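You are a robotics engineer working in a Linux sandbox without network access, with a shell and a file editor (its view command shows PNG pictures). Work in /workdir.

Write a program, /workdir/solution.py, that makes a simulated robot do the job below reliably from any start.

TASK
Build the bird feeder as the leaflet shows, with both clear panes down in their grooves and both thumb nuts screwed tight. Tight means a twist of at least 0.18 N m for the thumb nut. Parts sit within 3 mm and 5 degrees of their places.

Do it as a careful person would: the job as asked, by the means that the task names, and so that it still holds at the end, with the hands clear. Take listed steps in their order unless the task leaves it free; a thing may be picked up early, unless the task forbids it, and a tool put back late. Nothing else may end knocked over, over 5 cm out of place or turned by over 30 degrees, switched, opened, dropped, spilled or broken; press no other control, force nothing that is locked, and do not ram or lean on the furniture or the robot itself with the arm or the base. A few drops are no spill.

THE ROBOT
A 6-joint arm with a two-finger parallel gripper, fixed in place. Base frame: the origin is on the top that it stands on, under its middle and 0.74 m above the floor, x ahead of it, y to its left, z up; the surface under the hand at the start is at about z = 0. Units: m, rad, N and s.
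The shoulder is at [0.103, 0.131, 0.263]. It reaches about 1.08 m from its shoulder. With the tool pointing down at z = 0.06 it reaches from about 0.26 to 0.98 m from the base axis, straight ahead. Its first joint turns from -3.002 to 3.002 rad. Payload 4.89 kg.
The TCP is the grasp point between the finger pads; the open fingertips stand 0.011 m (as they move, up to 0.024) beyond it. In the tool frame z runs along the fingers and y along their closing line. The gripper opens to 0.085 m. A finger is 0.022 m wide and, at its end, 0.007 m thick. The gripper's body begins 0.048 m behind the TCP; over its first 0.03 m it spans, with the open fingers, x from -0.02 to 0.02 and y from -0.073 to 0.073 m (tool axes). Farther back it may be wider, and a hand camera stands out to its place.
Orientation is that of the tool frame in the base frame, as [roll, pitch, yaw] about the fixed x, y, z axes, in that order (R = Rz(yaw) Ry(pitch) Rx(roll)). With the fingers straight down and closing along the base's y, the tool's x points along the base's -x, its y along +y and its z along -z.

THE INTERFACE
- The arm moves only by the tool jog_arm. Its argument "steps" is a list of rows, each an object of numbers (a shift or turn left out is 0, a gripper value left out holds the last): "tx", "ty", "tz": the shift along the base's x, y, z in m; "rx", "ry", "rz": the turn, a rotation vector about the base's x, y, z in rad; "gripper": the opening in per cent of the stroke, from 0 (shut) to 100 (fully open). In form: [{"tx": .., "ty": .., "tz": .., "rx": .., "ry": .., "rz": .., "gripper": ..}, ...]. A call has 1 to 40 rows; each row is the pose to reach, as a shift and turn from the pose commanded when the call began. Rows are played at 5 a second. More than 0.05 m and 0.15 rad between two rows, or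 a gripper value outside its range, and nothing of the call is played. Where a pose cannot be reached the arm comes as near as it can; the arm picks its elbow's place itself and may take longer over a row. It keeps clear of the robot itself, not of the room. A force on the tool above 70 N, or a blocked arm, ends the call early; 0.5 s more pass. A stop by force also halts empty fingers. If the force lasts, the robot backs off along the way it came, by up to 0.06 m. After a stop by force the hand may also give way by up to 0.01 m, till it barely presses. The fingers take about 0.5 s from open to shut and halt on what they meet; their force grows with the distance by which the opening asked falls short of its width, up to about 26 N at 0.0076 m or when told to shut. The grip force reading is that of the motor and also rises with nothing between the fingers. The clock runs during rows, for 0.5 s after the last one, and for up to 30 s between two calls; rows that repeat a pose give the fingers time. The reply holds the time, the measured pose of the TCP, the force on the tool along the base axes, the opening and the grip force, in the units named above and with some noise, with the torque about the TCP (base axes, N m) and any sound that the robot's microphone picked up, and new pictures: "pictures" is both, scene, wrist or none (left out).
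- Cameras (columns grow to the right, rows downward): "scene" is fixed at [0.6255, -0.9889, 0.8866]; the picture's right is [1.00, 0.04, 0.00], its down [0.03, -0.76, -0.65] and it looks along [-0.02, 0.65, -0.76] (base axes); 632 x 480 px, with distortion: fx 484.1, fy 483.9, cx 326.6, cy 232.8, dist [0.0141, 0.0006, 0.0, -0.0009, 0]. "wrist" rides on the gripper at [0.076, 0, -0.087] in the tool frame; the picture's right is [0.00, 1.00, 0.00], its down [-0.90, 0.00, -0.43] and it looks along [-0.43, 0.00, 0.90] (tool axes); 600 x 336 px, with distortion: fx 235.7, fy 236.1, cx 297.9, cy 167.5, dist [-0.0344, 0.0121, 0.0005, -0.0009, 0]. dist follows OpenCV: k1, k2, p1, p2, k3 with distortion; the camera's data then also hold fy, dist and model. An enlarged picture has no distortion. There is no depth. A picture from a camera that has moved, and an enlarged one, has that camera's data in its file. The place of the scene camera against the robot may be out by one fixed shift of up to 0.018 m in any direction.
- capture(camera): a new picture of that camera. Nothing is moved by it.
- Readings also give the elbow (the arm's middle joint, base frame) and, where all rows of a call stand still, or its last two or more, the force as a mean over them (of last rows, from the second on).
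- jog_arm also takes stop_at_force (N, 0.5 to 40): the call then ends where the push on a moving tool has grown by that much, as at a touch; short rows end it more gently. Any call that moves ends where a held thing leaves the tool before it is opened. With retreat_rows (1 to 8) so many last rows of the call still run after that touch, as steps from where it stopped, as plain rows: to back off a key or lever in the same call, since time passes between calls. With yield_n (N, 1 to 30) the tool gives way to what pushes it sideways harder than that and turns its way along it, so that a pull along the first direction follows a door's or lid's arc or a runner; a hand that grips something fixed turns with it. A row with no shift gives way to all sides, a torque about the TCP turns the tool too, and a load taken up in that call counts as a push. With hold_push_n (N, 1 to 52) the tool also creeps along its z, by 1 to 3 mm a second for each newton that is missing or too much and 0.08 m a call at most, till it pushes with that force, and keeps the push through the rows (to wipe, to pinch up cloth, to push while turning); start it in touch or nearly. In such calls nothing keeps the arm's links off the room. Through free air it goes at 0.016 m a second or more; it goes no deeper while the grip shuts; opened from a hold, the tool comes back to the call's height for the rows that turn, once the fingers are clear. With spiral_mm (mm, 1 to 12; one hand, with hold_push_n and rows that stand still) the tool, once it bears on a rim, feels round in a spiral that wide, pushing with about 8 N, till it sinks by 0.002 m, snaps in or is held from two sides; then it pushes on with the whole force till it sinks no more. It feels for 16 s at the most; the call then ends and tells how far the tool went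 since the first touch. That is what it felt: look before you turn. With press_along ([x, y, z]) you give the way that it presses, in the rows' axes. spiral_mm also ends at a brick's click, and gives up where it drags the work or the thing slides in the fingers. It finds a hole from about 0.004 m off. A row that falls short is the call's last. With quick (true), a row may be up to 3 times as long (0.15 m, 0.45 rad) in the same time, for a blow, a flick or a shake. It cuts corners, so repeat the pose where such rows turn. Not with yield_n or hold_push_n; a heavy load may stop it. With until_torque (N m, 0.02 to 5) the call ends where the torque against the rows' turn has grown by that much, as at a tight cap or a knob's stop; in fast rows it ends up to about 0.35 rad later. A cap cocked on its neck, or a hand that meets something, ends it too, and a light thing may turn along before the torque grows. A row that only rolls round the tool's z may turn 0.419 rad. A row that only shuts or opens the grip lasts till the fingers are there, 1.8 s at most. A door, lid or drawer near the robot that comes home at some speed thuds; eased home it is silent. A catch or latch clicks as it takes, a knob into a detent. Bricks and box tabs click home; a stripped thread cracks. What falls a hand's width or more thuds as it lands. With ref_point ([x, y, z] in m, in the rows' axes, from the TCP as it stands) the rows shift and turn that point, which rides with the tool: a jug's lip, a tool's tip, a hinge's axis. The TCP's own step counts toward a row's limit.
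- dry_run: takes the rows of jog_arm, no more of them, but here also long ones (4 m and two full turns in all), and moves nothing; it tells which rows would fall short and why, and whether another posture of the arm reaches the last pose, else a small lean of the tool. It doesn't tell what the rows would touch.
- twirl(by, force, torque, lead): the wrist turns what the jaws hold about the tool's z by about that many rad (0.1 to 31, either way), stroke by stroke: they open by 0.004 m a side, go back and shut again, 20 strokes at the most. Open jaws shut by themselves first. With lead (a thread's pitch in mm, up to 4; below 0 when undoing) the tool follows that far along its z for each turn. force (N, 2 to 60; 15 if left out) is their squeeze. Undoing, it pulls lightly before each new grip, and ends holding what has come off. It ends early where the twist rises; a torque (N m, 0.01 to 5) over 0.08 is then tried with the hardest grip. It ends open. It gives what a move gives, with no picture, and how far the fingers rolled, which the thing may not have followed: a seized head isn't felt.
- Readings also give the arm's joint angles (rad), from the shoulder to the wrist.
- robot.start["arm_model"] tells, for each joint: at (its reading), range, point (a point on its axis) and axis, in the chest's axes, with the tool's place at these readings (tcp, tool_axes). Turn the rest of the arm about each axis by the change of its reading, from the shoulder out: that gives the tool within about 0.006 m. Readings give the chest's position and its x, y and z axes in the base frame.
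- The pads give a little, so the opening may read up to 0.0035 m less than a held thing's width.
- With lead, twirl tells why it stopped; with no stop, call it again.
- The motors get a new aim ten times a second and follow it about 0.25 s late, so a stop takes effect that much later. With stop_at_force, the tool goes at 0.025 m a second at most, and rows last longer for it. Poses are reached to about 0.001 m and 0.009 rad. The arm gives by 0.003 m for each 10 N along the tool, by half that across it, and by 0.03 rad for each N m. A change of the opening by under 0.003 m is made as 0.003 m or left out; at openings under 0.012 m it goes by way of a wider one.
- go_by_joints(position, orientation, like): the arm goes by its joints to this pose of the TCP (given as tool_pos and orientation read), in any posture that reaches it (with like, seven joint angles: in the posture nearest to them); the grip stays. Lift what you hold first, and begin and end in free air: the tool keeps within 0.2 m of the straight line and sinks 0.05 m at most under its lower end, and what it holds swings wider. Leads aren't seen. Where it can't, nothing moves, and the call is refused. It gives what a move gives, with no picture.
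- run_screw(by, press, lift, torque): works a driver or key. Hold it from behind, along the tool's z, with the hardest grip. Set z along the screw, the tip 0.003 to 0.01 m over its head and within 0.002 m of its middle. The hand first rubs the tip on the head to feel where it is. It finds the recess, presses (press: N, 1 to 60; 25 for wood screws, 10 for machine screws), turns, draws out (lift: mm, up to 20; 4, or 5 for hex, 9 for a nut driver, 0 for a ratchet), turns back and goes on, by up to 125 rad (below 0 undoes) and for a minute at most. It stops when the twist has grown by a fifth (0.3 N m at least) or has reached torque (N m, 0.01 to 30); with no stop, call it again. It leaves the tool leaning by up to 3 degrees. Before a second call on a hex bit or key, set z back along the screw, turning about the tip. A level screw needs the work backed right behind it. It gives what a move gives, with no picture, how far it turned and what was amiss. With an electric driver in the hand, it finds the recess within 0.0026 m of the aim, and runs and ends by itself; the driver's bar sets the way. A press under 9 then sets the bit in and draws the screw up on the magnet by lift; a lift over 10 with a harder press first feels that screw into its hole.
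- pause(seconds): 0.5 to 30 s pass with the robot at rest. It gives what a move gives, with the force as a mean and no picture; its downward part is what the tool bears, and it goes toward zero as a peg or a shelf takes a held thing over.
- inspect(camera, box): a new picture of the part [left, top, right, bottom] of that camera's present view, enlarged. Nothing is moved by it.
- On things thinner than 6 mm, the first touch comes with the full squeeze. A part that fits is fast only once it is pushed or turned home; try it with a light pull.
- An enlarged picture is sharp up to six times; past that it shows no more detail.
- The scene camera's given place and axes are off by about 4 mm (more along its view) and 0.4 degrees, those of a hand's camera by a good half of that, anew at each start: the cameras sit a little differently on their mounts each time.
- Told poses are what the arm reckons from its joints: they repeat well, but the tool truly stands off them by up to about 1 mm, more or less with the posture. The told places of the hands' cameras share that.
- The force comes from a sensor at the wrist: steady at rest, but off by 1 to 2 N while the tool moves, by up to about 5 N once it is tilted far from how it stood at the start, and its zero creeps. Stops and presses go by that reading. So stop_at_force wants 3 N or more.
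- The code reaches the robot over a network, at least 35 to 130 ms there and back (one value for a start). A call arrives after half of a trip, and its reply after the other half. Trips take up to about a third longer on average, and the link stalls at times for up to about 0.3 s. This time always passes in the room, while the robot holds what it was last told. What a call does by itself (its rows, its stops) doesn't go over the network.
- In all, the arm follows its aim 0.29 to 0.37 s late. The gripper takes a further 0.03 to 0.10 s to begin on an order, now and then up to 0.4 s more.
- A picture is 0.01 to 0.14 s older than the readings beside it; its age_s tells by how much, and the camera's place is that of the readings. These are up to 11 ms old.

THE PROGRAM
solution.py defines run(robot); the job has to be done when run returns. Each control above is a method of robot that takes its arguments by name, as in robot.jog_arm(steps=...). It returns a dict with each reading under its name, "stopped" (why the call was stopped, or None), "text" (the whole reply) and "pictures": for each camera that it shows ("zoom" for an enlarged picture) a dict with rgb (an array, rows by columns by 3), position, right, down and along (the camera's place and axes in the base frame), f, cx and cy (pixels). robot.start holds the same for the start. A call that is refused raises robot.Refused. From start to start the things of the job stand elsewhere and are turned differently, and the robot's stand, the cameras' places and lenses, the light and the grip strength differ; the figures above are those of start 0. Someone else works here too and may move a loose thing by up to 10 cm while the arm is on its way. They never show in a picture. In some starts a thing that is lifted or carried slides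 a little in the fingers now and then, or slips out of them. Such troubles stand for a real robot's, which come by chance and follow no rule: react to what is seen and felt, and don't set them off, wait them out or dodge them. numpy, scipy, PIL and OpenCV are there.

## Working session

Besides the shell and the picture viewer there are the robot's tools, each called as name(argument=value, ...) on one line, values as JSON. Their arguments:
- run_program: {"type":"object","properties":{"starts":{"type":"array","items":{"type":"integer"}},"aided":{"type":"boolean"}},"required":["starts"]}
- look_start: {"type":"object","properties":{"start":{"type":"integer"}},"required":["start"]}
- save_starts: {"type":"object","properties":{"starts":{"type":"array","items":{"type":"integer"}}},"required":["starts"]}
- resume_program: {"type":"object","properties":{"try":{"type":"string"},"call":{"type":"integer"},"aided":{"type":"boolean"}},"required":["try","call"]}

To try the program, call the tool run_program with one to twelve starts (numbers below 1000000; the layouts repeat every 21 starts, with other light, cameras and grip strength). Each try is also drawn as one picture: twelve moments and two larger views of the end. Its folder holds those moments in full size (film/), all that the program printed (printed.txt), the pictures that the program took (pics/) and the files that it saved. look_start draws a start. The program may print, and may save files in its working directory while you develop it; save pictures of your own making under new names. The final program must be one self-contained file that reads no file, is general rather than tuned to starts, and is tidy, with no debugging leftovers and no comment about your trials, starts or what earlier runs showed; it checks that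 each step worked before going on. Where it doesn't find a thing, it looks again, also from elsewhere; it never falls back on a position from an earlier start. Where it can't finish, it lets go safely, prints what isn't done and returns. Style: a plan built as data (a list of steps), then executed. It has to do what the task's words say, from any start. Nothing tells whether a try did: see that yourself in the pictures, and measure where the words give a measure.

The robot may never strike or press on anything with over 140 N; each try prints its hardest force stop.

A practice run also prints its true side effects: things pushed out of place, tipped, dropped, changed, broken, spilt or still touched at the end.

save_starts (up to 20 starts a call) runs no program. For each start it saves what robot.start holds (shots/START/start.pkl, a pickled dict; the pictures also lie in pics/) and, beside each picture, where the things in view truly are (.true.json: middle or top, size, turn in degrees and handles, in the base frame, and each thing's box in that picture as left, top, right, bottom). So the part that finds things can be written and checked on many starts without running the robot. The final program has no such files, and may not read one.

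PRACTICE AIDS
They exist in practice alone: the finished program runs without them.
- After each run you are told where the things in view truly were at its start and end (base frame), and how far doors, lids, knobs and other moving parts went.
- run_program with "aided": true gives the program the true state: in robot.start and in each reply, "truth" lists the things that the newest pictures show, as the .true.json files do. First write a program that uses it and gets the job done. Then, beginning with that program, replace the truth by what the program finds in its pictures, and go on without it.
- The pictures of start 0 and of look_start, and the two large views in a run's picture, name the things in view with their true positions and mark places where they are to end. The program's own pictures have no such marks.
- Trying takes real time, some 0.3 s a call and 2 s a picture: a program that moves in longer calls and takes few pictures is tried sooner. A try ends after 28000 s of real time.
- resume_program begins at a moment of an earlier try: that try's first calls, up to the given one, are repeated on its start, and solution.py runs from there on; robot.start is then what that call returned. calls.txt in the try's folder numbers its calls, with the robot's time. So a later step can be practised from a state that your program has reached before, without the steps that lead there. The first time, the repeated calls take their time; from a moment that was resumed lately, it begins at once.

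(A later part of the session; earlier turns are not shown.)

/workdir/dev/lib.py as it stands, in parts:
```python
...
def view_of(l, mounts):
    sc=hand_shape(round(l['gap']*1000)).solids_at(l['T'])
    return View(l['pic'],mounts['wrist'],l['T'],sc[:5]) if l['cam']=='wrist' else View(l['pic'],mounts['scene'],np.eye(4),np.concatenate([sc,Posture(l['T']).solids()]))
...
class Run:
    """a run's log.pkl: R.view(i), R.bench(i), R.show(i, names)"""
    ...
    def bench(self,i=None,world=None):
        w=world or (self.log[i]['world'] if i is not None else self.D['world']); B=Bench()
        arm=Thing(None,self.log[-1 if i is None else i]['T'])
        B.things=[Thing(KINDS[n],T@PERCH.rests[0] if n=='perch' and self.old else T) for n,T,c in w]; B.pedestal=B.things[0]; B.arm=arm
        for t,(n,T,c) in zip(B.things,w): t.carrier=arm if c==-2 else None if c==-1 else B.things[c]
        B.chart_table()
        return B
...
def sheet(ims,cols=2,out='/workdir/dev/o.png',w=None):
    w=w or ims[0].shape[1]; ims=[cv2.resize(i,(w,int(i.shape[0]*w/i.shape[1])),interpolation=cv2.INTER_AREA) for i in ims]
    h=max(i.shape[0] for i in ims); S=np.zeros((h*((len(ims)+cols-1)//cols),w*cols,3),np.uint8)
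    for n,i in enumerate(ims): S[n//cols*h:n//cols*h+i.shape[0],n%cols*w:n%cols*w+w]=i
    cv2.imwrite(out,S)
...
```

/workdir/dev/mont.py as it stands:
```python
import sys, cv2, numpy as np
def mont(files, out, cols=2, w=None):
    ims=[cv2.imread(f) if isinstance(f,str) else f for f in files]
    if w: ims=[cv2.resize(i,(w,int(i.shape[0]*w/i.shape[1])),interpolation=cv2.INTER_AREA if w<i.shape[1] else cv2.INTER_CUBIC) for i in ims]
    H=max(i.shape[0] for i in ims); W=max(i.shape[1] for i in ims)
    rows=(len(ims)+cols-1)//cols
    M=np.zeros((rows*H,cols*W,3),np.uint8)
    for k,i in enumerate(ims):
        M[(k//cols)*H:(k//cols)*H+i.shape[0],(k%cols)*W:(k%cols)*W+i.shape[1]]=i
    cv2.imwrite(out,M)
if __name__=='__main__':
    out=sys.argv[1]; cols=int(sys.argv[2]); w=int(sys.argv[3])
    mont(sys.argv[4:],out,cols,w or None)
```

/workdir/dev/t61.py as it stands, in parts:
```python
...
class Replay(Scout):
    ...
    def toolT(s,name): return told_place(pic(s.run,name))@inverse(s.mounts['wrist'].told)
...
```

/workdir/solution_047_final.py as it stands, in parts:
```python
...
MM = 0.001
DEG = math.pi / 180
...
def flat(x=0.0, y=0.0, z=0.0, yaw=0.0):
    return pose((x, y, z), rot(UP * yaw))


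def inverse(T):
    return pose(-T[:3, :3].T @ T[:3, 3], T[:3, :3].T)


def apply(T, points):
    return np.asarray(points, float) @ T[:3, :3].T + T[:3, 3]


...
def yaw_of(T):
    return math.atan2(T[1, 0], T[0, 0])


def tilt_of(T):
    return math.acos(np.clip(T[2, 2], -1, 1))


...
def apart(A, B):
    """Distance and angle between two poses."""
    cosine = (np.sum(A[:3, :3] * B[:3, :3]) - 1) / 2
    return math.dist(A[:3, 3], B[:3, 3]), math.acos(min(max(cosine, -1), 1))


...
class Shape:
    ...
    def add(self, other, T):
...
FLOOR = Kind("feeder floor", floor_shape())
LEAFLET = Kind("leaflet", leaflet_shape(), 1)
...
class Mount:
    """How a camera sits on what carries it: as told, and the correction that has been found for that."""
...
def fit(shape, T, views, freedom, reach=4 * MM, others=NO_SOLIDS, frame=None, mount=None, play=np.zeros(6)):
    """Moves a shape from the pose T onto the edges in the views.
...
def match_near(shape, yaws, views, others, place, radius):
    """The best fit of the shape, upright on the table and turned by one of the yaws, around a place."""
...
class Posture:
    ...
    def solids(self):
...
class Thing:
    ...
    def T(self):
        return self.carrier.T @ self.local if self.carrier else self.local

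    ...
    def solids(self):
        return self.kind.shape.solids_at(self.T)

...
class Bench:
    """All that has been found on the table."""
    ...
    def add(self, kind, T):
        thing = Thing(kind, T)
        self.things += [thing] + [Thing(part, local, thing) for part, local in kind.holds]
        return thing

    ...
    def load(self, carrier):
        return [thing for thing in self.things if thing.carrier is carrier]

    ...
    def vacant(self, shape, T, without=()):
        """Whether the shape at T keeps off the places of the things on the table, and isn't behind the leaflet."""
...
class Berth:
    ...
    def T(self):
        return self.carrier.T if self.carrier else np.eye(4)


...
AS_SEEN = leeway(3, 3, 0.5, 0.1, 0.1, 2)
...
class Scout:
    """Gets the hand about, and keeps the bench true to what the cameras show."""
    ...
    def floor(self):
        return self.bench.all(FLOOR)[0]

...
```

View /workdir/dev/o.png

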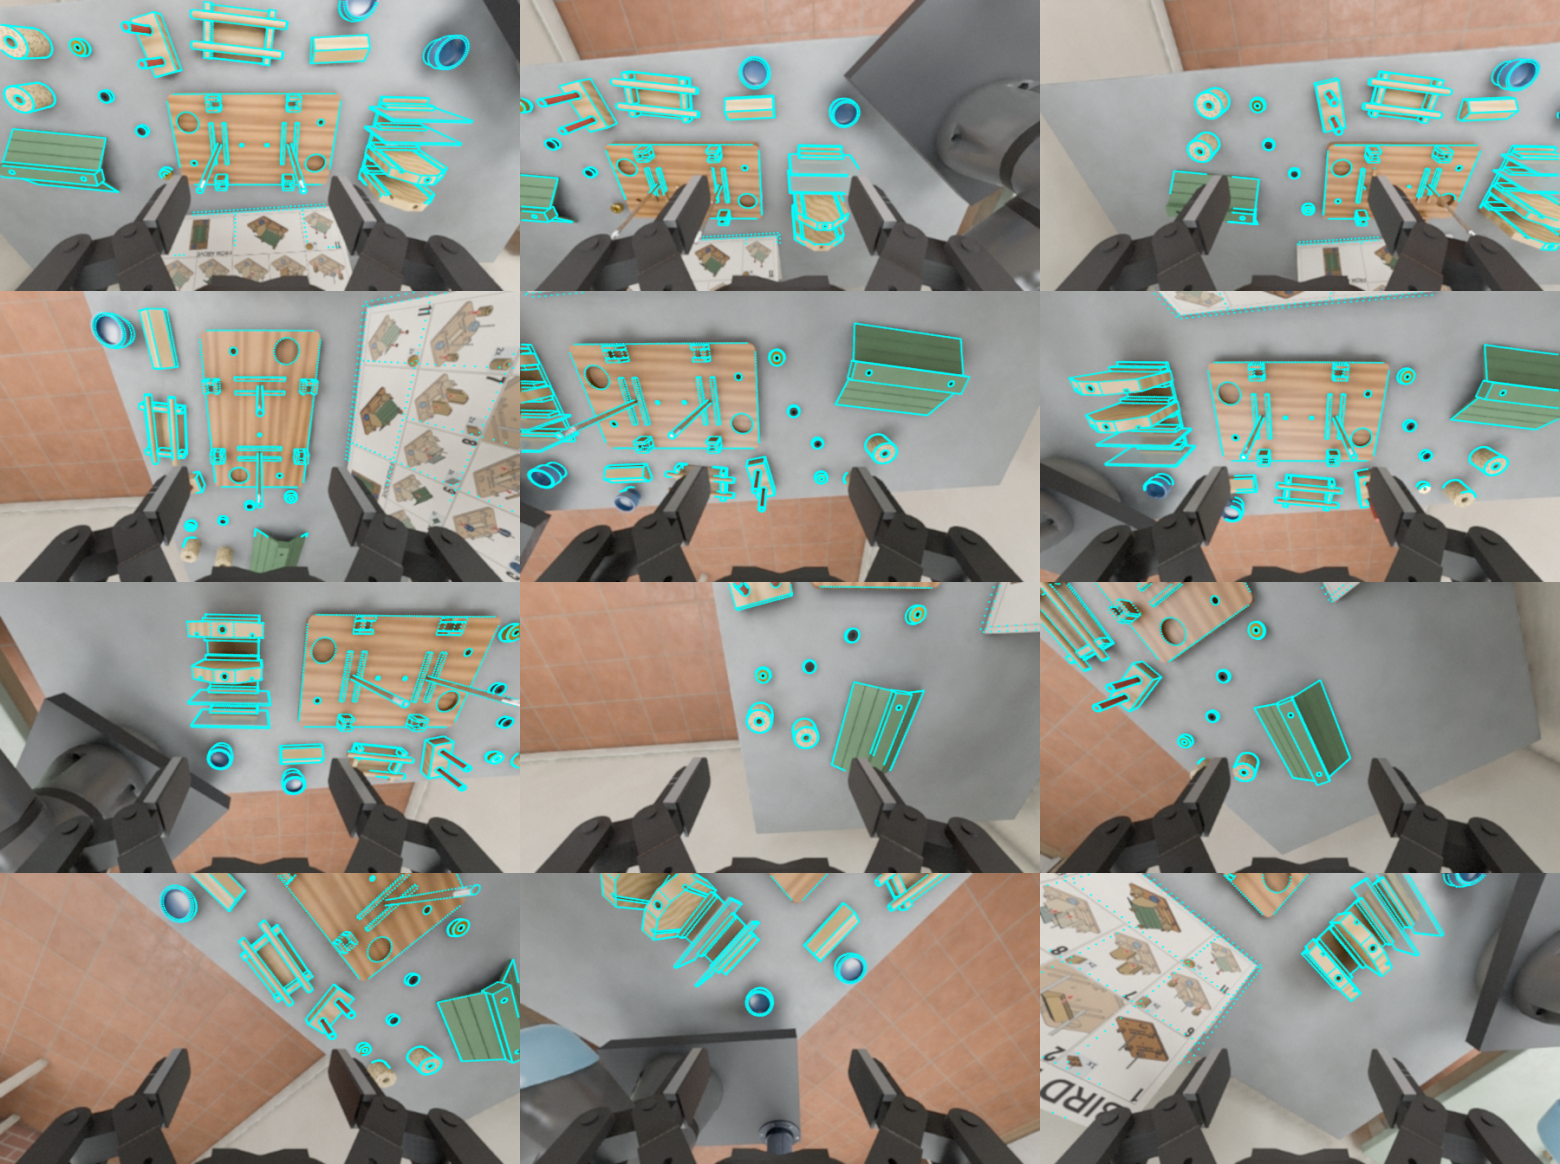

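```bash
cd /workdir; cat > dev/t62.py <<'E'
__name__='x'
exec(open('/workdir/dev/t61.py').read())
R=Run('048_start109'); P=Replay('047_start109',R.mounts['wrist'].told)
for n in P.names:
    if 'wrist' in n: T=P.toolT(n); print(n,T[:3,3]*1000,'tilt %.0f'%(180-tilt_of(T)/DEG), 'x',T[:3,0])
mont([f'/workdir/runs/047_start109/pics/{n}.png' for n in ('000_scene','031_scene','059_wrist','060_zoom','085_wrist','086_zoom')],'/workdir/dev/o2.png',2) if 0 else None
sheet([cv2.imread(f'/workdir/runs/047_start109/pics/{n}.png') for n in ('000_scene','031_scene','059_wrist','060_zoom','085_wrist','086_zoom')],2,'/workdir/dev/o2.png',w=600)
E
python3 dev/t62.py | head -24
```

```text
Traceback (most recent call last):
  File "/workdir/dev/t62.py", line 2, in <module>
    exec(open('/workdir/dev/t61.py').read())
    ~~~~^^^^^^^^^^^^^^^^^^^^^^^^^^^^^^^^^^^^
  File "<string>", line 1, in <module>
  File "<string>", line 6, in <module>
  File "/workdir/src/50_bench.py", line 5, in <module>
    @dataclass(eq=False)
     ~~~~~~~~~^^^^^^^^^^
AttributeError: 'NoneType' object has no attribute '__dict__'. Did you mean: '__dir__'?
```

```bash
cd /workdir; sed -n '1,/^if __name__/p' dev/t61.py | head -n -1 > dev/replay.py; cat > dev/t62.py <<'E'
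exec(open('/workdir/dev/replay.py').read())
R=Run('048_start109'); P=Replay('047_start109',R.mounts['wrist'].told)
for n in P.names:
    if 'wrist' in n: T=P.toolT(n); print(n,T[:3,3]*1000,'tilt %.0f'%(180-tilt_of(T)/DEG), 'x',T[:3,0])
sheet([cv2.imread(f'/workdir/runs/047_start109/pics/{n}.png') for n in ('000_scene','031_scene','059_wrist','060_zoom','085_wrist','086_zoom')],2,'/workdir/dev/o2.png',w=560)
E
python3 dev/t62.py | head -24; grep -n "LEAFLET" -A14 src/20_kit.py | head -50
```

```text
000_wrist [ 290.7 -472.7  339.2] tilt 0 x [-1. -0. -0.]
006_wrist [ 444.38 -339.64  299.61] tilt 0 x [-0.76 -0.65  0.  ]
010_wrist [ 243.17 -263.01  299.74] tilt 0 x [-0.76 -0.65 -0.  ]
014_wrist [ 516.4  -581.86  300.13] tilt 0 x [-0.76 -0.65 -0.  ]
017_wrist [ 479.87 -232.75  299.78] tilt 0 x [-0.65  0.76 -0.  ]
022_wrist [ 677.45 -418.63  299.81] tilt 0 x [0.76 0.65 0.  ]
025_wrist [ 570.4  -247.52  300.27] tilt 0 x [0.76 0.65 0.  ]
030_wrist [ 368.68 -104.53  299.59] tilt 0 x [0.76 0.65 0.  ]
037_wrist [ 607.29 -610.19  300.11] tilt 0 x [-0.65  0.76  0.  ]
040_wrist [ 796.86 -447.35  300.36] tilt 0 x [-0.19  0.98  0.  ]
044_wrist [ 359.02 -429.29  300.61] tilt 0 x [ 0.07  1.   -0.  ]
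047_wrist [ 248.17 -194.08  299.85] tilt 0 x [ 1.   -0.08  0.  ]
052_wrist [452.27 -17.11 299.98] tilt 0 x [-0.08 -1.    0.  ]
059_wrist [716.22  -5.85 209.22] tilt 1 x [-0.62 -0.78 -0.01]
085_wrist [842.4  -22.01 311.31] tilt 1 x [-0.9  -0.44  0.01]
093_wrist [843.24 -21.28 311.76] tilt 1 x [-0.89 -0.45  0.01]
101_wrist [842.33 -22.12 312.05] tilt 1 x [-0.9  -0.45  0.01]
105_wrist [911.77 -77.19 312.1 ] tilt 1 x [-0.23 -0.97  0.01]
113_wrist [843.92 -21.31 312.15] tilt 0 x [-0.89 -0.45 -0.  ]
118_wrist [912.46 -77.29 311.4 ] tilt 0 x [-0.24 -0.97  0.  ]
125_wrist [843.26 -20.96 311.8 ] tilt 0 x [-0.89 -0.45 -0.  ]
130_wrist [912.19 -76.86 312.09] tilt 0 x [-0.23 -0.97  0.  ]
137_wrist [843.96 -21.22 312.08] tilt 0 x [-0.89 -0.45  0.  ]
142_wrist [912.8  -77.34 312.2 ] tilt 0 x [-0.23 -0.97 -0.  ]
165:LEAFLET = Kind("leaflet", leaflet_shape(), 1)
166-PEG_BLOCK = Kind("peg block", peg_block_shape(), holds=tuple((PEG, flat(x * MM, 0, 5 * MM)) for x in (24, -24)))
167-PERCH_RACK = Kind("perch rack", perch_rack_shape(),
168-                  holds=tuple((PERCH, flat(0, y * MM, 14 * MM) @ PERCH.rests[0]) for y in (22, -22)))
169-STAND = Kind("gable stand", stand_shape(), 1, holds=tuple(
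170-    (kind, flat(0, y * MM, 6 * MM)) for kind, y in ((GABLE, -72), (GABLE, -15), (PANE, 35), (PANE, 75))))
```

View /workdir/dev/o2.png

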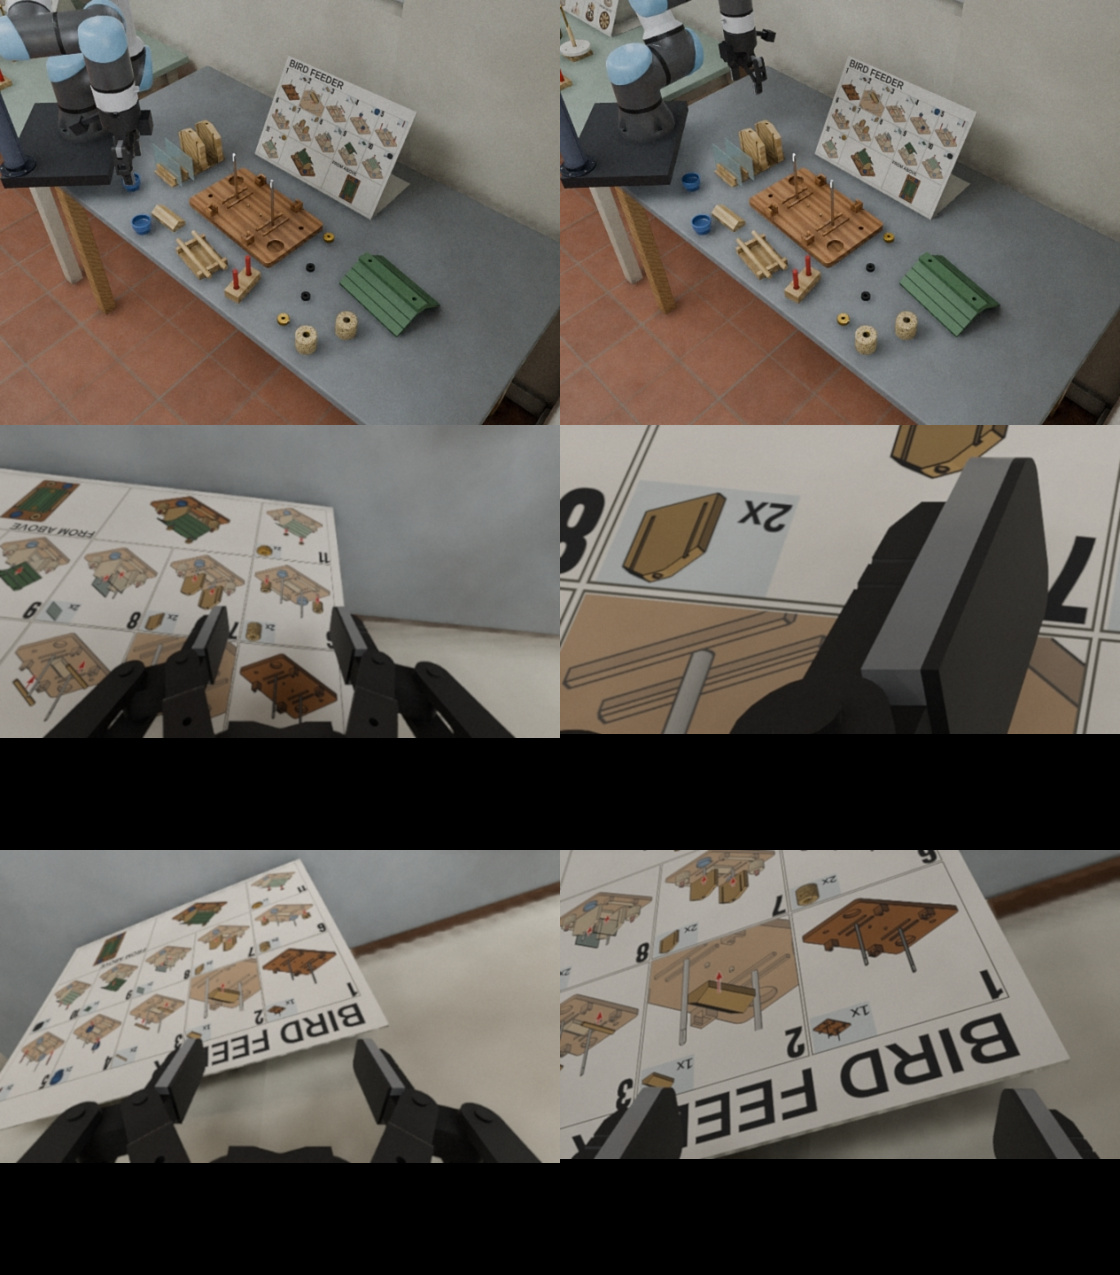

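```bash
cd /workdir; grep -n "def leaflet_shape" -A18 src/20_kit.py; grep -n "class Fit" -A14 src/30_views.py; grep -n "def share" -A22 src/30_views.py; grep -n "^def fit" -A48 src/30_views.py; grep -n "^COLOURS\|^TINTS\|^HUES" -A12 src/*.py | head -30
```

```text
21:def leaflet_shape():
22-    """The leaning sheet with its printed grid, and the room behind it."""
23-    s = Shape(spacing=10)
24-    rise = np.array([0, math.sin(30 * DEG), math.cos(30 * DEG)])
25-    s.prism([(0.5, 0), (190, 0), (154, 266)], -213, 213, ALONG_X, edges=False, painted=False)
26-    lines = [((-213, v), (213, v)) for v in (0, 7, 96, 186, 274, 307)]
27-    lines += [((u, 0), (u, 307)) for u in (-213, 213)] + [((u, 7), (u, 274)) for u in (-205, -123, 41, 205)]
28-    lines += [((u, 96), (u, 274)) for u in (-41, 123)]
29-    for ends in lines:
30-        s.line(*[(u, 0, 0) + rise * v for u, v in ends])
31-    return s
32-
33-
34-def gable_shape():
35-    """The grooves are in the face toward +y."""
36-    s = Shape("wood").prism([(-50, 0), (50, 0), (50, 85), (14, 110), (-14, 110), (-50, 85)], -9, 9, ALONG_Y)
37-    for k in (1, -1):
38-        near, far = (33.8 * k, 96.3), (38.2 * k, 93.2)
39-        s.path((near[0], 9, 20), *[(x, y, z) for (x, z), y in ((near, 9), (near, 4), (far, 4), (far, 9))],
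184:class Fit:
185-    T: np.ndarray
186-    match: float            # share of the edges in sight that were found where the pose puts them
187-    count: int              # edge points in sight
188-    colour: float = 0.0     # how much more of the thing's colour lies on it than around it
189-
190-    @property
191-    def score(self):
192-        return self.match + self.colour
193-
194-
195-def fit(shape, T, views, freedom, reach=4 * MM, others=NO_SOLIDS, frame=None, mount=None, play=np.zeros(6)):
196-    """Moves a shape from the pose T onto the edges in the views.
197-
198-    `freedom` is its leeway in the axes of `frame` (its own if left out); `others` are solids that may hide it.
83:    def share(self, colour):
84-        """How much each pixel is of that colour, judged against the grey of the table."""
85-        if "hue" not in self.maps:
86-            tones = self.tones()
87-            some = tones[::3, ::3].reshape(-1, 3)
88-            some = some[some[:, 0] > min(math.log(60), np.median(some[:, 0]))]
89-            grey = np.array([np.median(some[:, 0]), 0, 0])
90-            for within in (0.3, 0.15, 0.08):
91-                near = some[np.linalg.norm(some[:, 1:] - grey[1:], axis=1) < within]
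92-                grey = np.median(near, 0) if len(near) > 200 else grey
93-            light, red, yellow = np.moveaxis(tones - grey.astype(np.float32), -1, 0)
94-            self.maps.update(light=light, hue=np.arctan2(yellow, red) / DEG, depth=np.hypot(red, yellow))
95-        if colour not in self.maps:
96-            if colour == "black":
97-                share = ramp(self.maps["light"], -0.4, -0.75) * ramp(self.maps["depth"], 0.3, 0.15)
98-            else:
99-                hue, spread, least, most = COLOURS[colour]
100-                share = ramp(abs(wrap(self.maps["hue"] - hue, 360)), spread * 1.7, spread)
101-                share *= ramp(self.maps["depth"], least / 2, least) * ramp(self.maps["depth"], most * 1.4, most)
102-            self.maps[colour] = share.astype(np.float32)
103-        return self.maps[colour]
104-
105-    def beside(self, things, colour):
195:def fit(shape, T, views, freedom, reach=4 * MM, others=NO_SOLIDS, frame=None, mount=None, play=np.zeros(6)):
196-    """Moves a shape from the pose T onto the edges in the views.
197-
198-    `freedom` is its leeway in the axes of `frame` (its own if left out); `others` are solids that may hide it.
199-    With `mount`, that camera's seat is fitted too, with the leeway `play`. Shading makes round flanks look a little
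200-    wider or narrower than they are, so each view gets a free swell for them.
201-    """
202-    frame = T if frame is None else frame
203-    local, seat = inverse(frame) @ T, mount.twist if mount else None
204-    spread = np.maximum(np.concatenate([freedom, play, np.full(len(views), 0.5 * MM)]), 1e-8)
205-    state, sight = np.zeros(len(spread)), [None] * len(views)
206-    for turn, reach in enumerate([reach] * 2 + [max(reach * 0.7 ** k, 0.8 * MM) for k in range(1, 9)]):
207-        rows = []
208-        for i, view in enumerate(views):
209-            if turn % 4 == 0:
210-                solids = np.concatenate([shape.solids_at(T), others])
211-                sight[i] = thinned(shape.edges[view.sees(outline(shape.edges, T, view.eye)[0], solids)], 2500)
212-            if len(sight[i]):
213-                points, along = outline(sight[i], T, view.eye)
214-                offset, clear, facing, measure, scale = view.edge_offsets(points, along, reach)
215-                moves = [sign * part @ F[:3, :3] for sign, F in ((1, T @ inverse(local)), (-1, view.camera))
216-                         for part in (measure, np.cross(points - F[:3, 3], measure))]
217-                outward = unit(points - apply(T, sight[i][:, :3])) * (sight[i][:, 6:] != 0)
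218-                moves.append(np.outer(np.sum(outward * measure, 1), np.arange(len(views)) == i))
219-                rows.append(np.column_stack([offset, clear, facing, 0.08 * MM + 0.4 / scale, *moves]))
220-        if not rows:
221-            return Fit(T, 0.0, 0)
222-        rows = np.vstack(rows)
223-        (offset, clear, facing, noise), moves = rows[:, :4].T, rows[:, 4:] * spread
224-        change = np.zeros(len(spread))
225-        for _ in range(4):
226-            miss = (offset - moves @ change) / (noise + reach / 4)
227-            trust = clear * facing / (1 + miss ** 2) ** 2 / (3 * noise) ** 2
228-            change = np.linalg.solve(moves.T * trust @ moves + np.eye(len(spread)),
229-                                     moves.T @ (trust * offset) - state / spread)
230-        state[:12] += (change * spread)[:12]
231-        T = twisted(frame, state[:6]) @ local
232-        if mount:
233-            mount.twist = seat + state[6:12]
234-    found = clear * ramp(abs(offset - moves @ change) / noise, 3, 1.5)
235-    return Fit(T, float(np.average(found, weights=facing + 1e-9)), len(rows))
src/30_views.py:6:COLOURS = {"brown": (47, 8, 0.28, 0.9), "wood": (62, 11, 0.13, 0.65), "red": (14, 14, 0.65, 9),
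src/30_views.py-7-           "blue": (-138, 22, 0.25, 9), "green": (132, 25, 0.2, 9), "brass": (75, 14, 0.7, 9),
src/30_views.py-8-           "glass": (-175, 35, 0.07, 0.25)}
src/30_views.py-9-TONES = np.array([[0.3, 1, 0], [0.5, -1, 1], [0.2, 0, -1]], np.float32)     # brightness and two colour differences
src/30_views.py-10-
src/30_views.py-11-
src/30_views.py-12-def ramp(values, none, full):
src/30_views.py-13-    return np.clip((values - none) / (full - none), 0, 1)
src/30_views.py-14-
src/30_views.py-15-
src/30_views.py-16-def told_place(picture):
src/30_views.py-17-    left, _, right = np.linalg.svd(np.column_stack([picture[name] for name in ("right", "down", "along")]))
src/30_views.py-18-    return pose(picture["position"], left @ right)
```

```bash
cd /workdir; sed -n 1,200p src/10_shapes.py | grep -n "def \|class " ; sed -n '/^class Shape/,/def solids_at/p' src/10_shapes.py
```

```text
11:class Shape:
14:    def __init__(self, colour=None, spacing=3.0):
21:    def line(self, a, b, radius=0.0):
29:    def path(self, *points):
34:    def ring(self, centre, radius, axes=np.eye(3), count=None):
42:    def prism(self, outline, low, high, axes=np.eye(3), edges=True, painted=True):
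66:    def box(self, x, y, z, **how):
70:    def cylinder(self, centre, radius, low, high, axes=np.eye(3), rims=(0, 1), flanks=True, painted=True):
79:    def turned(self, radius, height, chamfer, **how):
85:    def add(self, other, T):
94:    def painted(self, colour, points):
98:    def bounds(self):
102:    def middle(self):
106:    def radius(self):
109:    def footprint(self, T):
112:    def solids_at(self, T):
117:def outline(edges, T, eye):
130:def crossed(eye, points, solids, grow):
140:def hidden(eye, points, solids, grow=-0.3 * MM):
151:def distances(points, solids):
158:class Relief:
162:    def __init__(self, things, margin=0.0):
176:    def cells(self, points):
180:    def under(self, points):
183:    def sunk(self, points):
class Shape:
    """Convex solids and the edges that show on them. Sizes are given in mm and kept in m."""

    def __init__(self, colour=None, spacing=3.0):
        self.colour, self.spacing = colour, spacing
        self.solids = NO_SOLIDS                     # outward normal and offset of each face
        self.edges = np.zeros((0, 7))               # point, direction, signed radius of a round flank
        self.skin = np.zeros((0, 3))                # points all over the surface
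        self.paint = {}                             # colour: points that show it

    def line(self, a, b, radius=0.0):
        a, b = np.array(a, float), np.array(b, float)
        count = max(1, int(np.linalg.norm(b - a) / self.spacing + 0.37))
        points = a + (b - a) * ((np.arange(count) + 0.5) / count)[:, None]
        rest = np.tile([*unit(b - a), radius * MM], (count, 1))
        self.edges = np.vstack([self.edges, np.hstack([points * MM, rest])])
        return self

    def path(self, *points):
            self.line(a, b)
        return self

    def ring(self, centre, radius, axes=np.eye(3), count=None):
        count = count or max(16, int(2 * math.pi * radius / self.spacing))
        angles = (np.arange(count) + 0.5) * 2 * math.pi / count
        out = np.column_stack([np.cos(angles), np.sin(angles), np.zeros(count)])
        rows = [(out @ axes.T * radius + centre) * MM, np.cross(UP, out) @ axes.T, np.zeros((count, 1))]
        self.edges = np.vstack([self.edges, np.hstack(rows)])
        return self

    def prism(self, outline, low, high, axes=np.eye(3), edges=True, painted=True):
        """A convex, anticlockwise outline drawn out along the third of the axes."""
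        outline = np.array(outline, float)
        foot, top = (np.column_stack([outline, np.full(len(outline), h)]) @ axes.T for h in (low, high))
        normals = unit(np.cross(np.roll(foot, -1, 0) - foot, axes[:, 2]))
        faces = [[*n, n @ p * MM] for n, p in zip(normals, foot)]
        faces += [[*-axes[:, 2], -low * MM]] + [[*axes[:, 2], high * MM]] * (FACES - 1 - len(outline))
        self.solids = np.concatenate([self.solids, [faces]])
        middle = (foot.mean(0) + top.mean(0)) / 2
        skin = []
        for i in range(len(outline)):
            if edges:
                self.line(foot[i - 1], foot[i]).line(top[i - 1], top[i]).line(foot[i], top[i])
            across = np.linspace(foot[i - 1], foot[i], int(np.linalg.norm(foot[i] - foot[i - 1]) / 9) + 1, False)
            for rise in np.linspace(0, high - low, int((high - low) / 9) + 2):
                skin.append(across + rise * axes[:, 2])
            skin += [(across + foot.mean(0)) / 2 + rise * axes[:, 2] for rise in (0, high - low)]
        skin = np.vstack(skin)
        self.skin = np.vstack([self.skin, skin * MM])
        if painted:
            some = skin[np.random.default_rng(0).permutation(len(skin))[:40]]
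            self.painted(self.colour, (middle + 0.75 * (some - middle)) * MM)
        return self

    def box(self, x, y, z, **how):
        (x0, x1), (y0, y1) = sorted(x), sorted(y)
        return self.prism([(x0, y0), (x1, y0), (x1, y1), (x0, y1)], *z, **how)

    def cylinder(self, centre, radius, low, high, axes=np.eye(3), rims=(0, 1), flanks=True, painted=True):
        angles = np.arange(FACES - 2) * 2 * math.pi / (FACES - 2)
        outline = np.column_stack([np.cos(angles), np.sin(angles)]) * radius + centre
        self.prism(outline, low, high, axes, edges=False, painted=painted)
        ends = [axes @ (*centre, h) for h in (low, high)]
        for rim in rims:
            self.ring(ends[rim], radius, axes)
        return self.line(*ends, radius).line(*ends, -radius) if flanks else self

    def turned(self, radius, height, chamfer, **how):
        """An upright cylinder with both rims chamfered."""
        self.cylinder((0, 0), radius, chamfer, height - chamfer, **how)
        self.skin = np.vstack([self.skin, [(0, 0, 0), (0, 0, height * MM)]])
        return self

    def add(self, other, T):
        edges = np.hstack([apply(T, other.edges[:, :3]), other.edges[:, 3:6] @ T[:3, :3].T, other.edges[:, 6:]])
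        self.edges = np.vstack([self.edges, edges])
        self.solids = np.concatenate([self.solids, other.solids_at(T)])
        self.skin = np.vstack([self.skin, apply(T, other.skin)])
        for colour, points in other.paint.items():
            self.painted(colour, apply(T, points))
        return self

    def painted(self, colour, points):
        self.paint[colour] = np.vstack([self.paint.get(colour, points[:0]), points])

    @cached_property
    def bounds(self):
        return self.skin.min(0), self.skin.max(0)

    @cached_property
    def middle(self):
        return sum(self.bounds) / 2

    @cached_property
    def radius(self):
        return np.linalg.norm(self.skin - self.middle, axis=1).max()

    def footprint(self, T):
        return cv2.convexHull(apply(T, self.skin)[:, :2].astype(np.float32) * 1000)

    def solids_at(self, T):
```

```bash
cd /workdir; nproc; ls runs | grep -E "^0(19|2|3|4)" | while read r; do [ -f runs/$r/log.pkl ] && echo -n "$r "; done | wc -w; ls shots | tr '\n' ' '; python3 - <<'E'
import json,glob
f=sorted(glob.glob('/workdir/shots/4/pics/*.true.json')); print(f)
d=json.load(open(f[0])); d=d if isinstance(d,list) else d.get('things',d)
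print([t for t in d if 'leaf' in json.dumps(t)])
E
```

```text
2
121
0 1 10 11 12 13 14 15 16 17 18 19 2 3 4 5 6 7 8 9 ['/workdir/shots/4/pics/000_scene.true.json', '/workdir/shots/4/pics/000_wrist.true.json']
[]
```

```bash
cd /workdir; mkdir -p dev/surveys; cat > dev/t63.py <<'E'
exec(open('/workdir/dev/lib.py').read())
for f in sorted(glob.glob('/workdir/runs/0*/log.pkl')):
    name=f.split('/')[-2]
    if name<'019': continue
    try: R=Run(name)
    except Exception as e: print(name,'bad'); continue
    tags=[l['tag'] for l in R.log]
    idx=[i for i,l in enumerate(R.log[:40]) if l['call']<60 and l['tag'] in('look_round','survey','find_floor')]
    if sum(R.log[i]['tag']=='look_round' for i in idx)<7: continue
    first=next((l for l in R.log if l['tag']=='sight'),None)
    if not first: continue
    pickle.dump(dict(log=[R.log[i] for i in idx],mounts=R.D['mounts'],world=first['world'],start=R.D.get('start')),open(f'/workdir/dev/surveys/{name}.pkl','wb'))
    if name>='048': print(name,[(R.log[i]['tag'],R.log[i]['cam'],R.log[i]['zoom'],R.log[i]['call']) for i in idx], R.D.keys())
E
python3 dev/t63.py; ls dev/surveys | wc -l; du -sh dev/surveys; grep -n "def view\|def _view\|log.append" -A8 exp/dev_tail.py | head -40
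```

```text
048_start109 [('survey', 'scene', False, 2), ('look_round', 'wrist', False, 5), ('look_round', 'wrist', True, 6), ('look_round', 'wrist', False, 9), ('look_round', 'wrist', False, 12), ('look_round', 'wrist', False, 15), ('look_round', 'wrist', True, 16), ('look_round', 'wrist', False, 19), ('look_round', 'wrist', False, 22), ('look_round', 'wrist', True, 23), ('look_round', 'wrist', False, 26), ('survey', 'scene', False, 27), ('survey', 'scene', True, 28)] dict_keys(['log', 'states', 'world', 'mounts'])
048_start113 [('survey', 'scene', False, 2), ('look_round', 'wrist', False, 5), ('look_round', 'wrist', True, 6), ('look_round', 'wrist', False, 9), ('look_round', 'wrist', False, 12), ('look_round', 'wrist', False, 15), ('look_round', 'wrist', True, 16), ('look_round', 'wrist', False, 19), ('look_round', 'wrist', False, 22), ('look_round', 'wrist', True, 23), ('look_round', 'wrist', False, 26), ('survey', 'scene', False, 27), ('survey', 'scene', True, 28)] dict_keys(['log', 'states', 'world', 'mounts'])
103
74M	dev/surveys
```

```bash
cd /workdir; cat > dev/surv.py <<'E'
exec(open('/workdir/dev/lib.py').read())
def survey_of(name):
    D=pickle.load(open(f'/workdir/dev/surveys/{name}.pkl','rb')); M={k:Mount(t) for k,(t,w) in D['mounts'].items()}
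    for k,(t,w) in D['mounts'].items(): M[k].twist=w
    for l in D['log']: l['pic']['rgb']=cv2.imdecode(l['pic']['png'],1)
    S=Scout.__new__(Scout); S.bench=Bench(); S.tried=[]
    S.bench.add(FLOOR,[T for n,T,c in D['world'] if n=='feeder floor'][0])
    views=[view_of(l,M) for l in D['log'] if l['cam']=='wrist' and not l['zoom'] and l['tag']=='look_round'][:7]
    ov=[view_of(l,M) for l in D['log'] if l['cam']=='scene' and not l['zoom']]
    return S,views,[ov[0],ov[-1]],D
NAMES=sorted((f[:-4] for f in os.listdir('/workdir/dev/surveys')),key=lambda n:(int(n.split('start')[1])%21,n))
E
cat > dev/t64.py <<'E'
exec(open('/workdir/dev/surv.py').read())
for name in NAMES[int(sys.argv[1])::2]:
    S,views,ov,D=survey_of(name); F,shape,others,fits=S.floor.T,LEAFLET.shape,S.bench.solids(),[]
    for side, x in product((0, math.pi), (0, 0.16, -0.16)):
        near = match_near(shape, yaw_of(F) + side + np.arange(-30, 31, 5) * DEG, views, others, apply(F @ flat(yaw=side), (x, 0.19, 0)), 0.11)
        for T in (near.T @ flat(column * 82 * MM) for column in (0, 1, -1)):
            far = fit(shape, T, ov, AS_SEEN, 6 * MM, others)
            score = 0.2 * near.match + (far.match if far.count > 200 else near.match)
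            if S.bench.vacant(shape,T): fits.append((score,near.match,far.match,far.count,inverse(F)@T))
    fits.sort(key=lambda f:-f[0]); b=fits[0]; r=next((f for f in fits if apart(f[4],b[4])[0]>.04),[0])
    print('%02d'%(int(name.split('start')[1])%21),name,'%.2f near %.2f far %.2f n%d rival %.2f'%(*b[:4],r[0]),np.rint(b[4][:2,3]*1000),'%.0f'%(yaw_of(b[4])/DEG),flush=True)
E
(OMP_NUM_THREADS=1 python3 dev/t64.py 0 > dev/a0.txt & OMP_NUM_THREADS=1 python3 dev/t64.py 1 > dev/a1.txt; wait); sort dev/a0.txt dev/a1.txt | sed 's/_start/ /;s/near //;s/far //;s/rival //'
```

```text
00 021 21 0.77 0.55 0.66 n916 0.63 [-16. 158.] 7
00 026 42 0.73 0.58 0.61 n907 0.60 [-16. 162.] 8
00 029 63 0.67 0.45 0.58 n916 0.52 [-16. 160.] 7
00 041 84 0.66 0.44 0.57 n910 0.51 [-16. 158.] 7
00 044 1008 0.68 0.47 0.58 n696 0.55 [-15. 160.] 7
01 019 1 0.68 0.54 0.57 n916 0.55 [  5. 143.] 4
01 023 22 0.68 0.52 0.58 n906 0.52 [  6. 144.] 5
01 024 22 0.69 0.56 0.57 n908 0.53 [  7. 145.] 5
01 025 43 0.71 0.46 0.62 n914 0.66 [  5. 140.] 5
01 026 64 0.69 0.51 0.58 n610 0.59 [  6. 143.] 4
01 041 85 0.70 0.52 0.60 n904 0.54 [  6. 143.] 4
01 044 1009 0.62 0.51 0.52 n904 0.48 [  2. 142.] 5
02 021 23 0.48 0.40 0.70 n69 0.48 [ 11. 218.] -3
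02 026 44 0.68 0.33 0.61 n916 0.53 [  6. 218.] -3
02 029 65 0.68 0.69 0.54 n916 0.52 [ 13. 222.] -2
02 041 86 0.64 0.37 0.56 n495 0.50 [ -0. 214.] -5
02 044 1010 0.65 0.42 0.57 n916 0.53 [  9. 216.] -4
03 021 24 0.65 0.55 0.54 n821 0.53 [ -0. 169.] 2
03 025 45 0.68 0.62 0.56 n916 0.57 [ -1. 169.] 2
03 029 66 0.65 0.51 0.55 n722 0.57 [  3. 167.] 3
03 042 87 0.70 0.45 0.61 n688 0.56 [  2. 166.] 3
03 044 1011 0.56 0.39 0.49 n513 0.52 [  3. 166.] 3
04 019 4 0.64 0.41 0.56 n790 0.54 [ 18. 192.] 5
04 021 25 0.66 0.53 0.55 n916 0.57 [ 17. 192.] 5
04 026 46 0.71 0.62 0.59 n916 0.57 [ 15. 187.] 5
04 029 67 0.72 0.49 0.63 n914 0.59 [ 14. 192.] 4
04 042 88 0.72 0.71 0.58 n916 0.61 [ 13. 194.] 5
04 048 109 0.58 0.44 0.49 n916 0.57 [ 18. 192.] 5
05 019 5 0.64 0.41 0.56 n793 0.52 [ 63. 172.] -12
05 023 26 0.65 0.58 0.54 n916 0.52 [ 59. 174.] -12
05 025 47 0.68 0.50 0.58 n908 0.57 [ 58. 174.] -13
05 029 68 0.71 0.47 0.61 n910 0.55 [ 59. 174.] -13
05 042 89 0.70 0.47 0.61 n881 0.57 [ 60. 174.] -13
06 021 27 0.67 0.47 0.58 n916 0.54 [-11. 200.] -19
06 026 48 0.66 0.49 0.56 n868 0.57 [-13. 198.] -20
06 029 69 0.67 0.50 0.57 n910 0.57 [-13. 199.] -20
06 042 90 0.77 0.72 0.63 n718 0.62 [-10. 200.] -19
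07 019 7 0.62 0.45 0.53 n679 0.50 [ 23. 142.] 2
07 025 49 0.66 0.61 0.54 n740 0.55 [ 22. 143.] 2
07 026 28 0.68 0.50 0.57 n916 0.58 [ 24. 142.] 3
07 029 70 0.66 0.54 0.55 n752 0.54 [ 24. 142.] 3
07 042 91 0.68 0.49 0.58 n916 0.61 [ 22. 142.] 2
07 044 1015 0.69 0.60 0.57 n912 0.55 [ 19. 142.] 2
08 021 29 0.66 0.59 0.54 n910 0.55 [-117.  175.] -8
08 026 50 0.63 0.47 0.53 n916 0.49 [-117.  174.] -8
08 029 71 0.67 0.52 0.57 n916 0.51 [-113.  175.] -7
08 042 92 0.70 0.52 0.60 n916 0.54 [-117.  174.] -8
08 048 113 0.69 0.49 0.59 n881 0.56 [-117.  174.] -8
09 021 30 0.65 0.45 0.56 n887 0.56 [-68. 189.] -14
09 025 51 0.53 0.62 0.41 n916 0.48 [-65. 196.] -16
09 029 72 0.69 0.68 0.56 n910 0.54 [-68. 195.] -16
09 041 93 0.67 0.64 0.54 n886 0.59 [-68. 196.] -16
09 042 93 0.65 0.52 0.54 n887 0.62 [-67. 189.] -14
10 021 31 0.74 0.70 0.60 n900 0.60 [-59. 170.] 10
10 026 52 0.61 0.56 0.50 n914 0.50 [-55. 171.] 10
10 029 73 0.61 0.36 0.54 n916 0.51 [-60. 168.] 10
10 042 94 0.69 0.51 0.59 n737 0.52 [-55. 171.] 10
11 025 53 0.60 0.42 0.52 n916 0.49 [ 10. 162.] -8
11 026 32 0.71 0.54 0.60 n912 0.57 [  6. 164.] -7
11 026 53 0.61 0.42 0.52 n916 0.48 [ 10. 163.] -8
11 029 74 0.75 0.54 0.65 n914 0.59 [ 10. 164.] -8
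11 042 95 0.65 0.49 0.55 n908 0.51 [ 10. 163.] -8
11 044 1019 0.67 0.52 0.57 n916 0.55 [  9. 164.] -8
12 021 33 0.67 0.47 0.58 n900 0.57 [-27. 165.] 13
12 023 33 0.67 0.46 0.58 n900 0.56 [-27. 165.] 13
12 026 54 0.63 0.47 0.54 n916 0.55 [-31. 164.] 13
12 029 75 0.69 0.48 0.59 n916 0.59 [-27. 164.] 13
12 042 96 0.66 0.53 0.56 n916 0.59 [-27. 161.] 12
13 019 13 0.64 0.51 0.54 n906 0.50 [ 60. 154.] -7
13 020 13 0.63 0.47 0.54 n906 0.52 [ 60. 154.] -8
13 021 34 0.66 0.40 0.58 n868 0.60 [ 62. 156.] -7
13 025 55 0.68 0.47 0.59 n727 0.57 [ 61. 158.] -8
13 041 76 0.61 0.42 0.52 n916 0.51 [ 65. 155.] -8
13 041 97 0.70 0.53 0.60 n914 0.55 [ 65. 155.] -8
13 042 76 0.62 0.44 0.53 n916 0.51 [ 66. 153.] -8
13 042 97 0.69 0.46 0.60 n914 0.56 [ 61. 156.] -8
14 019 14 0.67 0.42 0.58 n465 0.56 [ 20. 211.] 0
14 023 35 0.68 0.71 0.54 n912 0.57 [ 18. 214.] -1
14 024 35 0.69 0.76 0.54 n912 0.59 [ 17. 215.] -1
14 025 56 0.62 0.44 0.53 n902 0.52 [ 12. 212.] 1
14 041 77 0.80 0.73 0.65 n756 0.62 [ 17. 215.] -1
14 044 1022 0.72 0.75 0.57 n916 0.60 [ 17. 215.] -1
15 019 15 0.68 0.58 0.56 n916 0.60 [ 51. 205.] -3
15 025 57 0.60 0.44 0.51 n916 0.49 [ 50. 205.] -3
15 041 78 0.68 0.48 0.59 n904 0.51 [ 50. 205.] -3
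15 044 1023 0.76 0.52 0.66 n896 0.61 [ 50. 205.] -3
16 019 16 0.68 0.55 0.57 n916 0.55 [-26. 164.] 3
16 025 58 0.75 0.64 0.62 n900 0.60 [-29. 167.] 2
16 041 79 0.84 0.60 0.72 n722 0.63 [-26. 166.] 2
16 044 1024 0.69 0.41 0.61 n850 0.59 [-33. 162.] 3
17 019 17 0.66 0.52 0.56 n916 0.50 [ 36. 154.] 2
17 021 38 0.63 0.45 0.54 n708 0.56 [ 36. 154.] 2
17 025 59 0.57 0.21 0.53 n202 0.42 [-68. -85.] -175
17 041 80 0.72 0.52 0.62 n916 0.55 [ 37. 155.] 2
17 044 1025 0.61 0.50 0.43 n200 0.61 [119. 157.] 2
18 021 39 0.62 0.46 0.52 n781 0.48 [ 18. 194.] 3
18 026 60 0.65 0.51 0.55 n679 0.52 [ 20. 194.] 4
18 041 81 0.72 0.48 0.63 n854 0.56 [ 17. 192.] 2
18 044 1026 0.69 0.46 0.60 n914 0.56 [ 14. 194.] 3
19 019 19 0.70 0.49 0.60 n725 0.59 [-26. 147.] -5
19 025 61 0.60 0.49 0.50 n620 0.52 [-25. 148.] -5
19 041 82 0.79 0.55 0.68 n695 0.60 [-26. 148.] -5
19 044 1027 0.64 0.19 0.60 n214 0.61 [-25. -72.] 178
```

```bash
cd /workdir; sed -n 14,182p src/30_views.py
```

```text
def told_place(picture):
    left, _, right = np.linalg.svd(np.column_stack([picture[name] for name in ("right", "down", "along")]))
    return pose(picture["position"], left @ right)


class Mount:
    """How a camera sits on what carries it: as told, and the correction that has been found for that."""

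    def __init__(self, told):
        self.told, self.twist = told, np.zeros(6)


class View:
    """A picture with its camera. `screens` are the solids of the robot that block its sight."""

    def __init__(self, picture, mount, carrier, screens):
        self.told, self.mount, self.screens = carrier @ mount.told, mount, screens
        self.focal = np.array([picture["f"], picture.get("fy", picture["f"])], float)
        self.middle = np.array([picture["cx"], picture["cy"]], float) - 0.5
        self.dist = np.array(picture.get("dist", np.zeros(5)), float)
        self.rgb = np.ascontiguousarray(picture["rgb"])
        self.size = np.array(self.rgb.shape[1::-1])
        self.maps, self.news = {}, 1.0

    @property
    def camera(self):
        return twisted(self.told, self.mount.twist)

    @property
    def eye(self):
        return self.camera[:3, 3]

    def project(self, points):
        """Pixels of the points, and whether they lie in the picture."""
        local = apply(inverse(self.camera), points)
        depth = np.maximum(local[..., 2], 0.005)
        x, y = local[..., 0] / depth, local[..., 1] / depth
        if self.dist.any():
            k1, k2, p1, p2, k3 = self.dist
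            r = np.minimum(x * x + y * y, 4)
            gain = 1 + r * (k1 + r * (k2 + r * k3))
            x, y = x * gain + 2 * p1 * x * y + p2 * (r + 2 * x * x), y * gain + 2 * p2 * x * y + p1 * (r + 2 * y * y)
        pixels = np.stack([x, y], -1) * self.focal + self.middle
        return pixels, (local[..., 2] > 0.02) & np.all((pixels > 1) & (pixels < self.size - 2), -1)

    def on_level(self, pixels, height):
        """Where the rays through the pixels meet a level plane."""
        plain = (np.reshape(pixels, (-1, 1, 2)) - self.middle) / self.focal
        plain = cv2.undistortPoints(plain, np.eye(3), self.dist).reshape(-1, 2)
        rays = np.column_stack([plain, np.ones(len(plain))]) @ self.camera[:3, :3].T
        return self.eye + rays * (height - self.eye[2]) / np.minimum(rays[:, 2:], -1e-3)

    def sees(self, points, solids=()):
        seen = self.project(points)[1]
        seen[seen] = ~hidden(self.eye, points[seen], self.screens, grow=1.5 * MM)
        seen[seen] = ~hidden(self.eye, points[seen], solids)
        return seen

    def blurred(self, blur):
        if blur not in self.maps:
            self.maps[blur] = cv2.GaussianBlur(self.rgb.astype(np.float32), (0, 0), blur) + 14
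        return self.maps[blur]

    def tones(self):
        """The picture as log brightness and two log colour ratios, which shade and exposure hardly change."""
        return np.log(self.blurred(0.8)) @ TONES

    def share(self, colour):
        """How much each pixel is of that colour, judged against the grey of the table."""
        if "hue" not in self.maps:
            tones = self.tones()
            some = tones[::3, ::3].reshape(-1, 3)
            some = some[some[:, 0] > min(math.log(60), np.median(some[:, 0]))]
            grey = np.array([np.median(some[:, 0]), 0, 0])
            for within in (0.3, 0.15, 0.08):
                near = some[np.linalg.norm(some[:, 1:] - grey[1:], axis=1) < within]
                grey = np.median(near, 0) if len(near) > 200 else grey
            light, red, yellow = np.moveaxis(tones - grey.astype(np.float32), -1, 0)
            self.maps.update(light=light, hue=np.arctan2(yellow, red) / DEG, depth=np.hypot(red, yellow))
        if colour not in self.maps:
            if colour == "black":
                share = ramp(self.maps["light"], -0.4, -0.75) * ramp(self.maps["depth"], 0.3, 0.15)
            else:
                hue, spread, least, most = COLOURS[colour]
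                share = ramp(abs(wrap(self.maps["hue"] - hue, 360)), spread * 1.7, spread)
                share *= ramp(self.maps["depth"], least / 2, least) * ramp(self.maps["depth"], most * 1.4, most)
            self.maps[colour] = share.astype(np.float32)
        return self.maps[colour]

    def beside(self, things, colour):
        """This view with the edges of known things left out, and that colour counting for little on them."""
        view, share, news = copy.copy(self), self.share(colour).copy(), np.ones(self.size[::-1], np.float32)
        solids = np.concatenate([thing.solids for thing in things])
        for thing in things:
            points, along = outline(thing.kind.shape.edges, thing.T, self.eye)
            seen = self.sees(points, solids)
            if seen.any():
                ends = points[seen, None] + along[seen, None] * np.array([[-2 * MM], [2 * MM]])
                cv2.polylines(news, np.rint(self.project(ends)[0]).astype(np.int32), False, 0.0, 4)
                if thing.kind.shape.colour == colour:
                    hull = cv2.convexHull(np.rint(self.project(thing.skin)[0]).astype(np.int32))
                    share = np.minimum(share, cv2.fillConvexPoly(np.ones_like(share), hull, 0.5))
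        view.maps, view.news = {"hue": None, colour: share}, news
        return view

    def edginess(self, spread):
        """For eight directions, how clear an edge runs that way within `spread` pixels."""
        if ("edges", spread) not in self.maps:
            tones = self.tones()
            across, down = (cv2.Sobel(tones, cv2.CV_32F, *way, scale=1 / 8) for way in ((1, 0), (0, 1)))
            xx, xy, yy = (np.sum(a * b, -1) for a, b in ((across, across), (across, down), (down, down)))
            strength, twice = self.news * (xx + yy) / (xx + yy + 0.04 ** 2), np.arctan2(2 * xy, xx - yy)
            disc = cv2.getStructuringElement(cv2.MORPH_ELLIPSE, (2 * spread + 1,) * 2)
            maps = [strength * np.maximum(-np.cos(twice - k * math.pi / 4), 0) ** 2 for k in range(8)]
            maps = np.array([cv2.GaussianBlur(cv2.dilate(m, disc), (0, 0), 0.5 + spread / 2) for m in maps])
            self.maps["edges", spread] = (maps - 0.5 * np.roll(maps, 4, 0)).astype(np.float16)
        return self.maps["edges", spread]

    def cells(self, points):
        """Row and column of each point, held within the picture."""
        pixels = np.clip(np.rint(self.project(points)[0]), 0, self.size - 1).astype(int)
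        return pixels[..., 1], pixels[..., 0]

    def directions(self, points, along):
        """Which of the eight directions each edge takes in the picture."""
        tangent = self.project(points + along * 1e-4)[0] - self.project(points)[0]
        return np.rint(np.arctan2(tangent[..., 1], tangent[..., 0]) * 8 / math.pi).astype(int) % 8

    def pixels_for(self, length, place):
        """About how many pixels a length takes at that place, as a power of two."""
        return int(2 ** np.clip(round(math.log2(length * self.focal[0] / math.dist(place, self.eye))), 0, 4))

    def edge_offsets(self, points, along, reach):
        """Looks for an edge across each point, up to `reach` m to either side.

        Returns its offset (m), how clear it is, how squarely it is seen, the direction in space that the offset
        measures, and the pixels to a metre.
        """
        pixels = self.project(points)[0]
        slope = np.stack([(self.project(points + step * 1e-5)[0] - pixels) / 1e-5 for step in np.eye(3)], -1)
        tangent = np.einsum("nij,nj->ni", slope, along)
        length = np.linalg.norm(tangent, axis=1)
        tangent = unit(tangent)
        normal = tangent[:, ::-1] * [1, -1]
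        measure = np.einsum("ni,nij->nj", normal, slope)
        scale = np.linalg.norm(measure, axis=1)
        span = np.maximum(reach * scale, 2.0)[:, None]
        stride = 0.5 if np.median(span) < 8 else 1.0
        count = int(min(np.percentile(span, 80), 60) / stride) + 3
        steps = np.arange(-count, count + 1) * stride
        picture, profile = self.blurred(0.8 if stride < 1 else 1.3), 0
        for aside in (-2, 0, 2):
            at = ((pixels + tangent * aside)[:, None] + normal[:, None] * steps[:, None]).astype(np.float32)
            profile = profile + cv2.remap(picture, at, None, cv2.INTER_LINEAR, borderMode=cv2.BORDER_REPLICATE)
        rises = (profile[:, 2:] - profile[:, :-2]) / (2 * stride)
        change = np.linalg.norm(rises / profile.mean(1, keepdims=True) @ TONES, axis=-1)
        contrast = np.linalg.norm(rises[:, 1:-1] / profile[:, 2:-2] @ TONES, axis=-1)
        before, here, after = change[:, :-2], change[:, 1:-1], change[:, 2:]
        steps, strength = steps[2:-2], contrast ** 2 / (contrast ** 2 + 0.03 ** 2)
        worth = strength * np.exp(-(steps / span) ** 2) * ((here >= before) & (here > after) & (abs(steps) <= span))
        best = np.arange(len(points)), worth.argmax(1)
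        bend = np.minimum(before[best] + after[best] - 2 * here[best], -1e-6)
        offset = steps[best[1]] + stride * np.clip((before[best] - after[best]) / (2 * bend), -0.5, 0.5)
        clear = ramp(strength[best], 0.1, 0.7) * (worth[best] > 0.03)
        return offset / scale, clear, np.minimum(length / scale * 1.5, 1), measure / scale[:, None], scale
```

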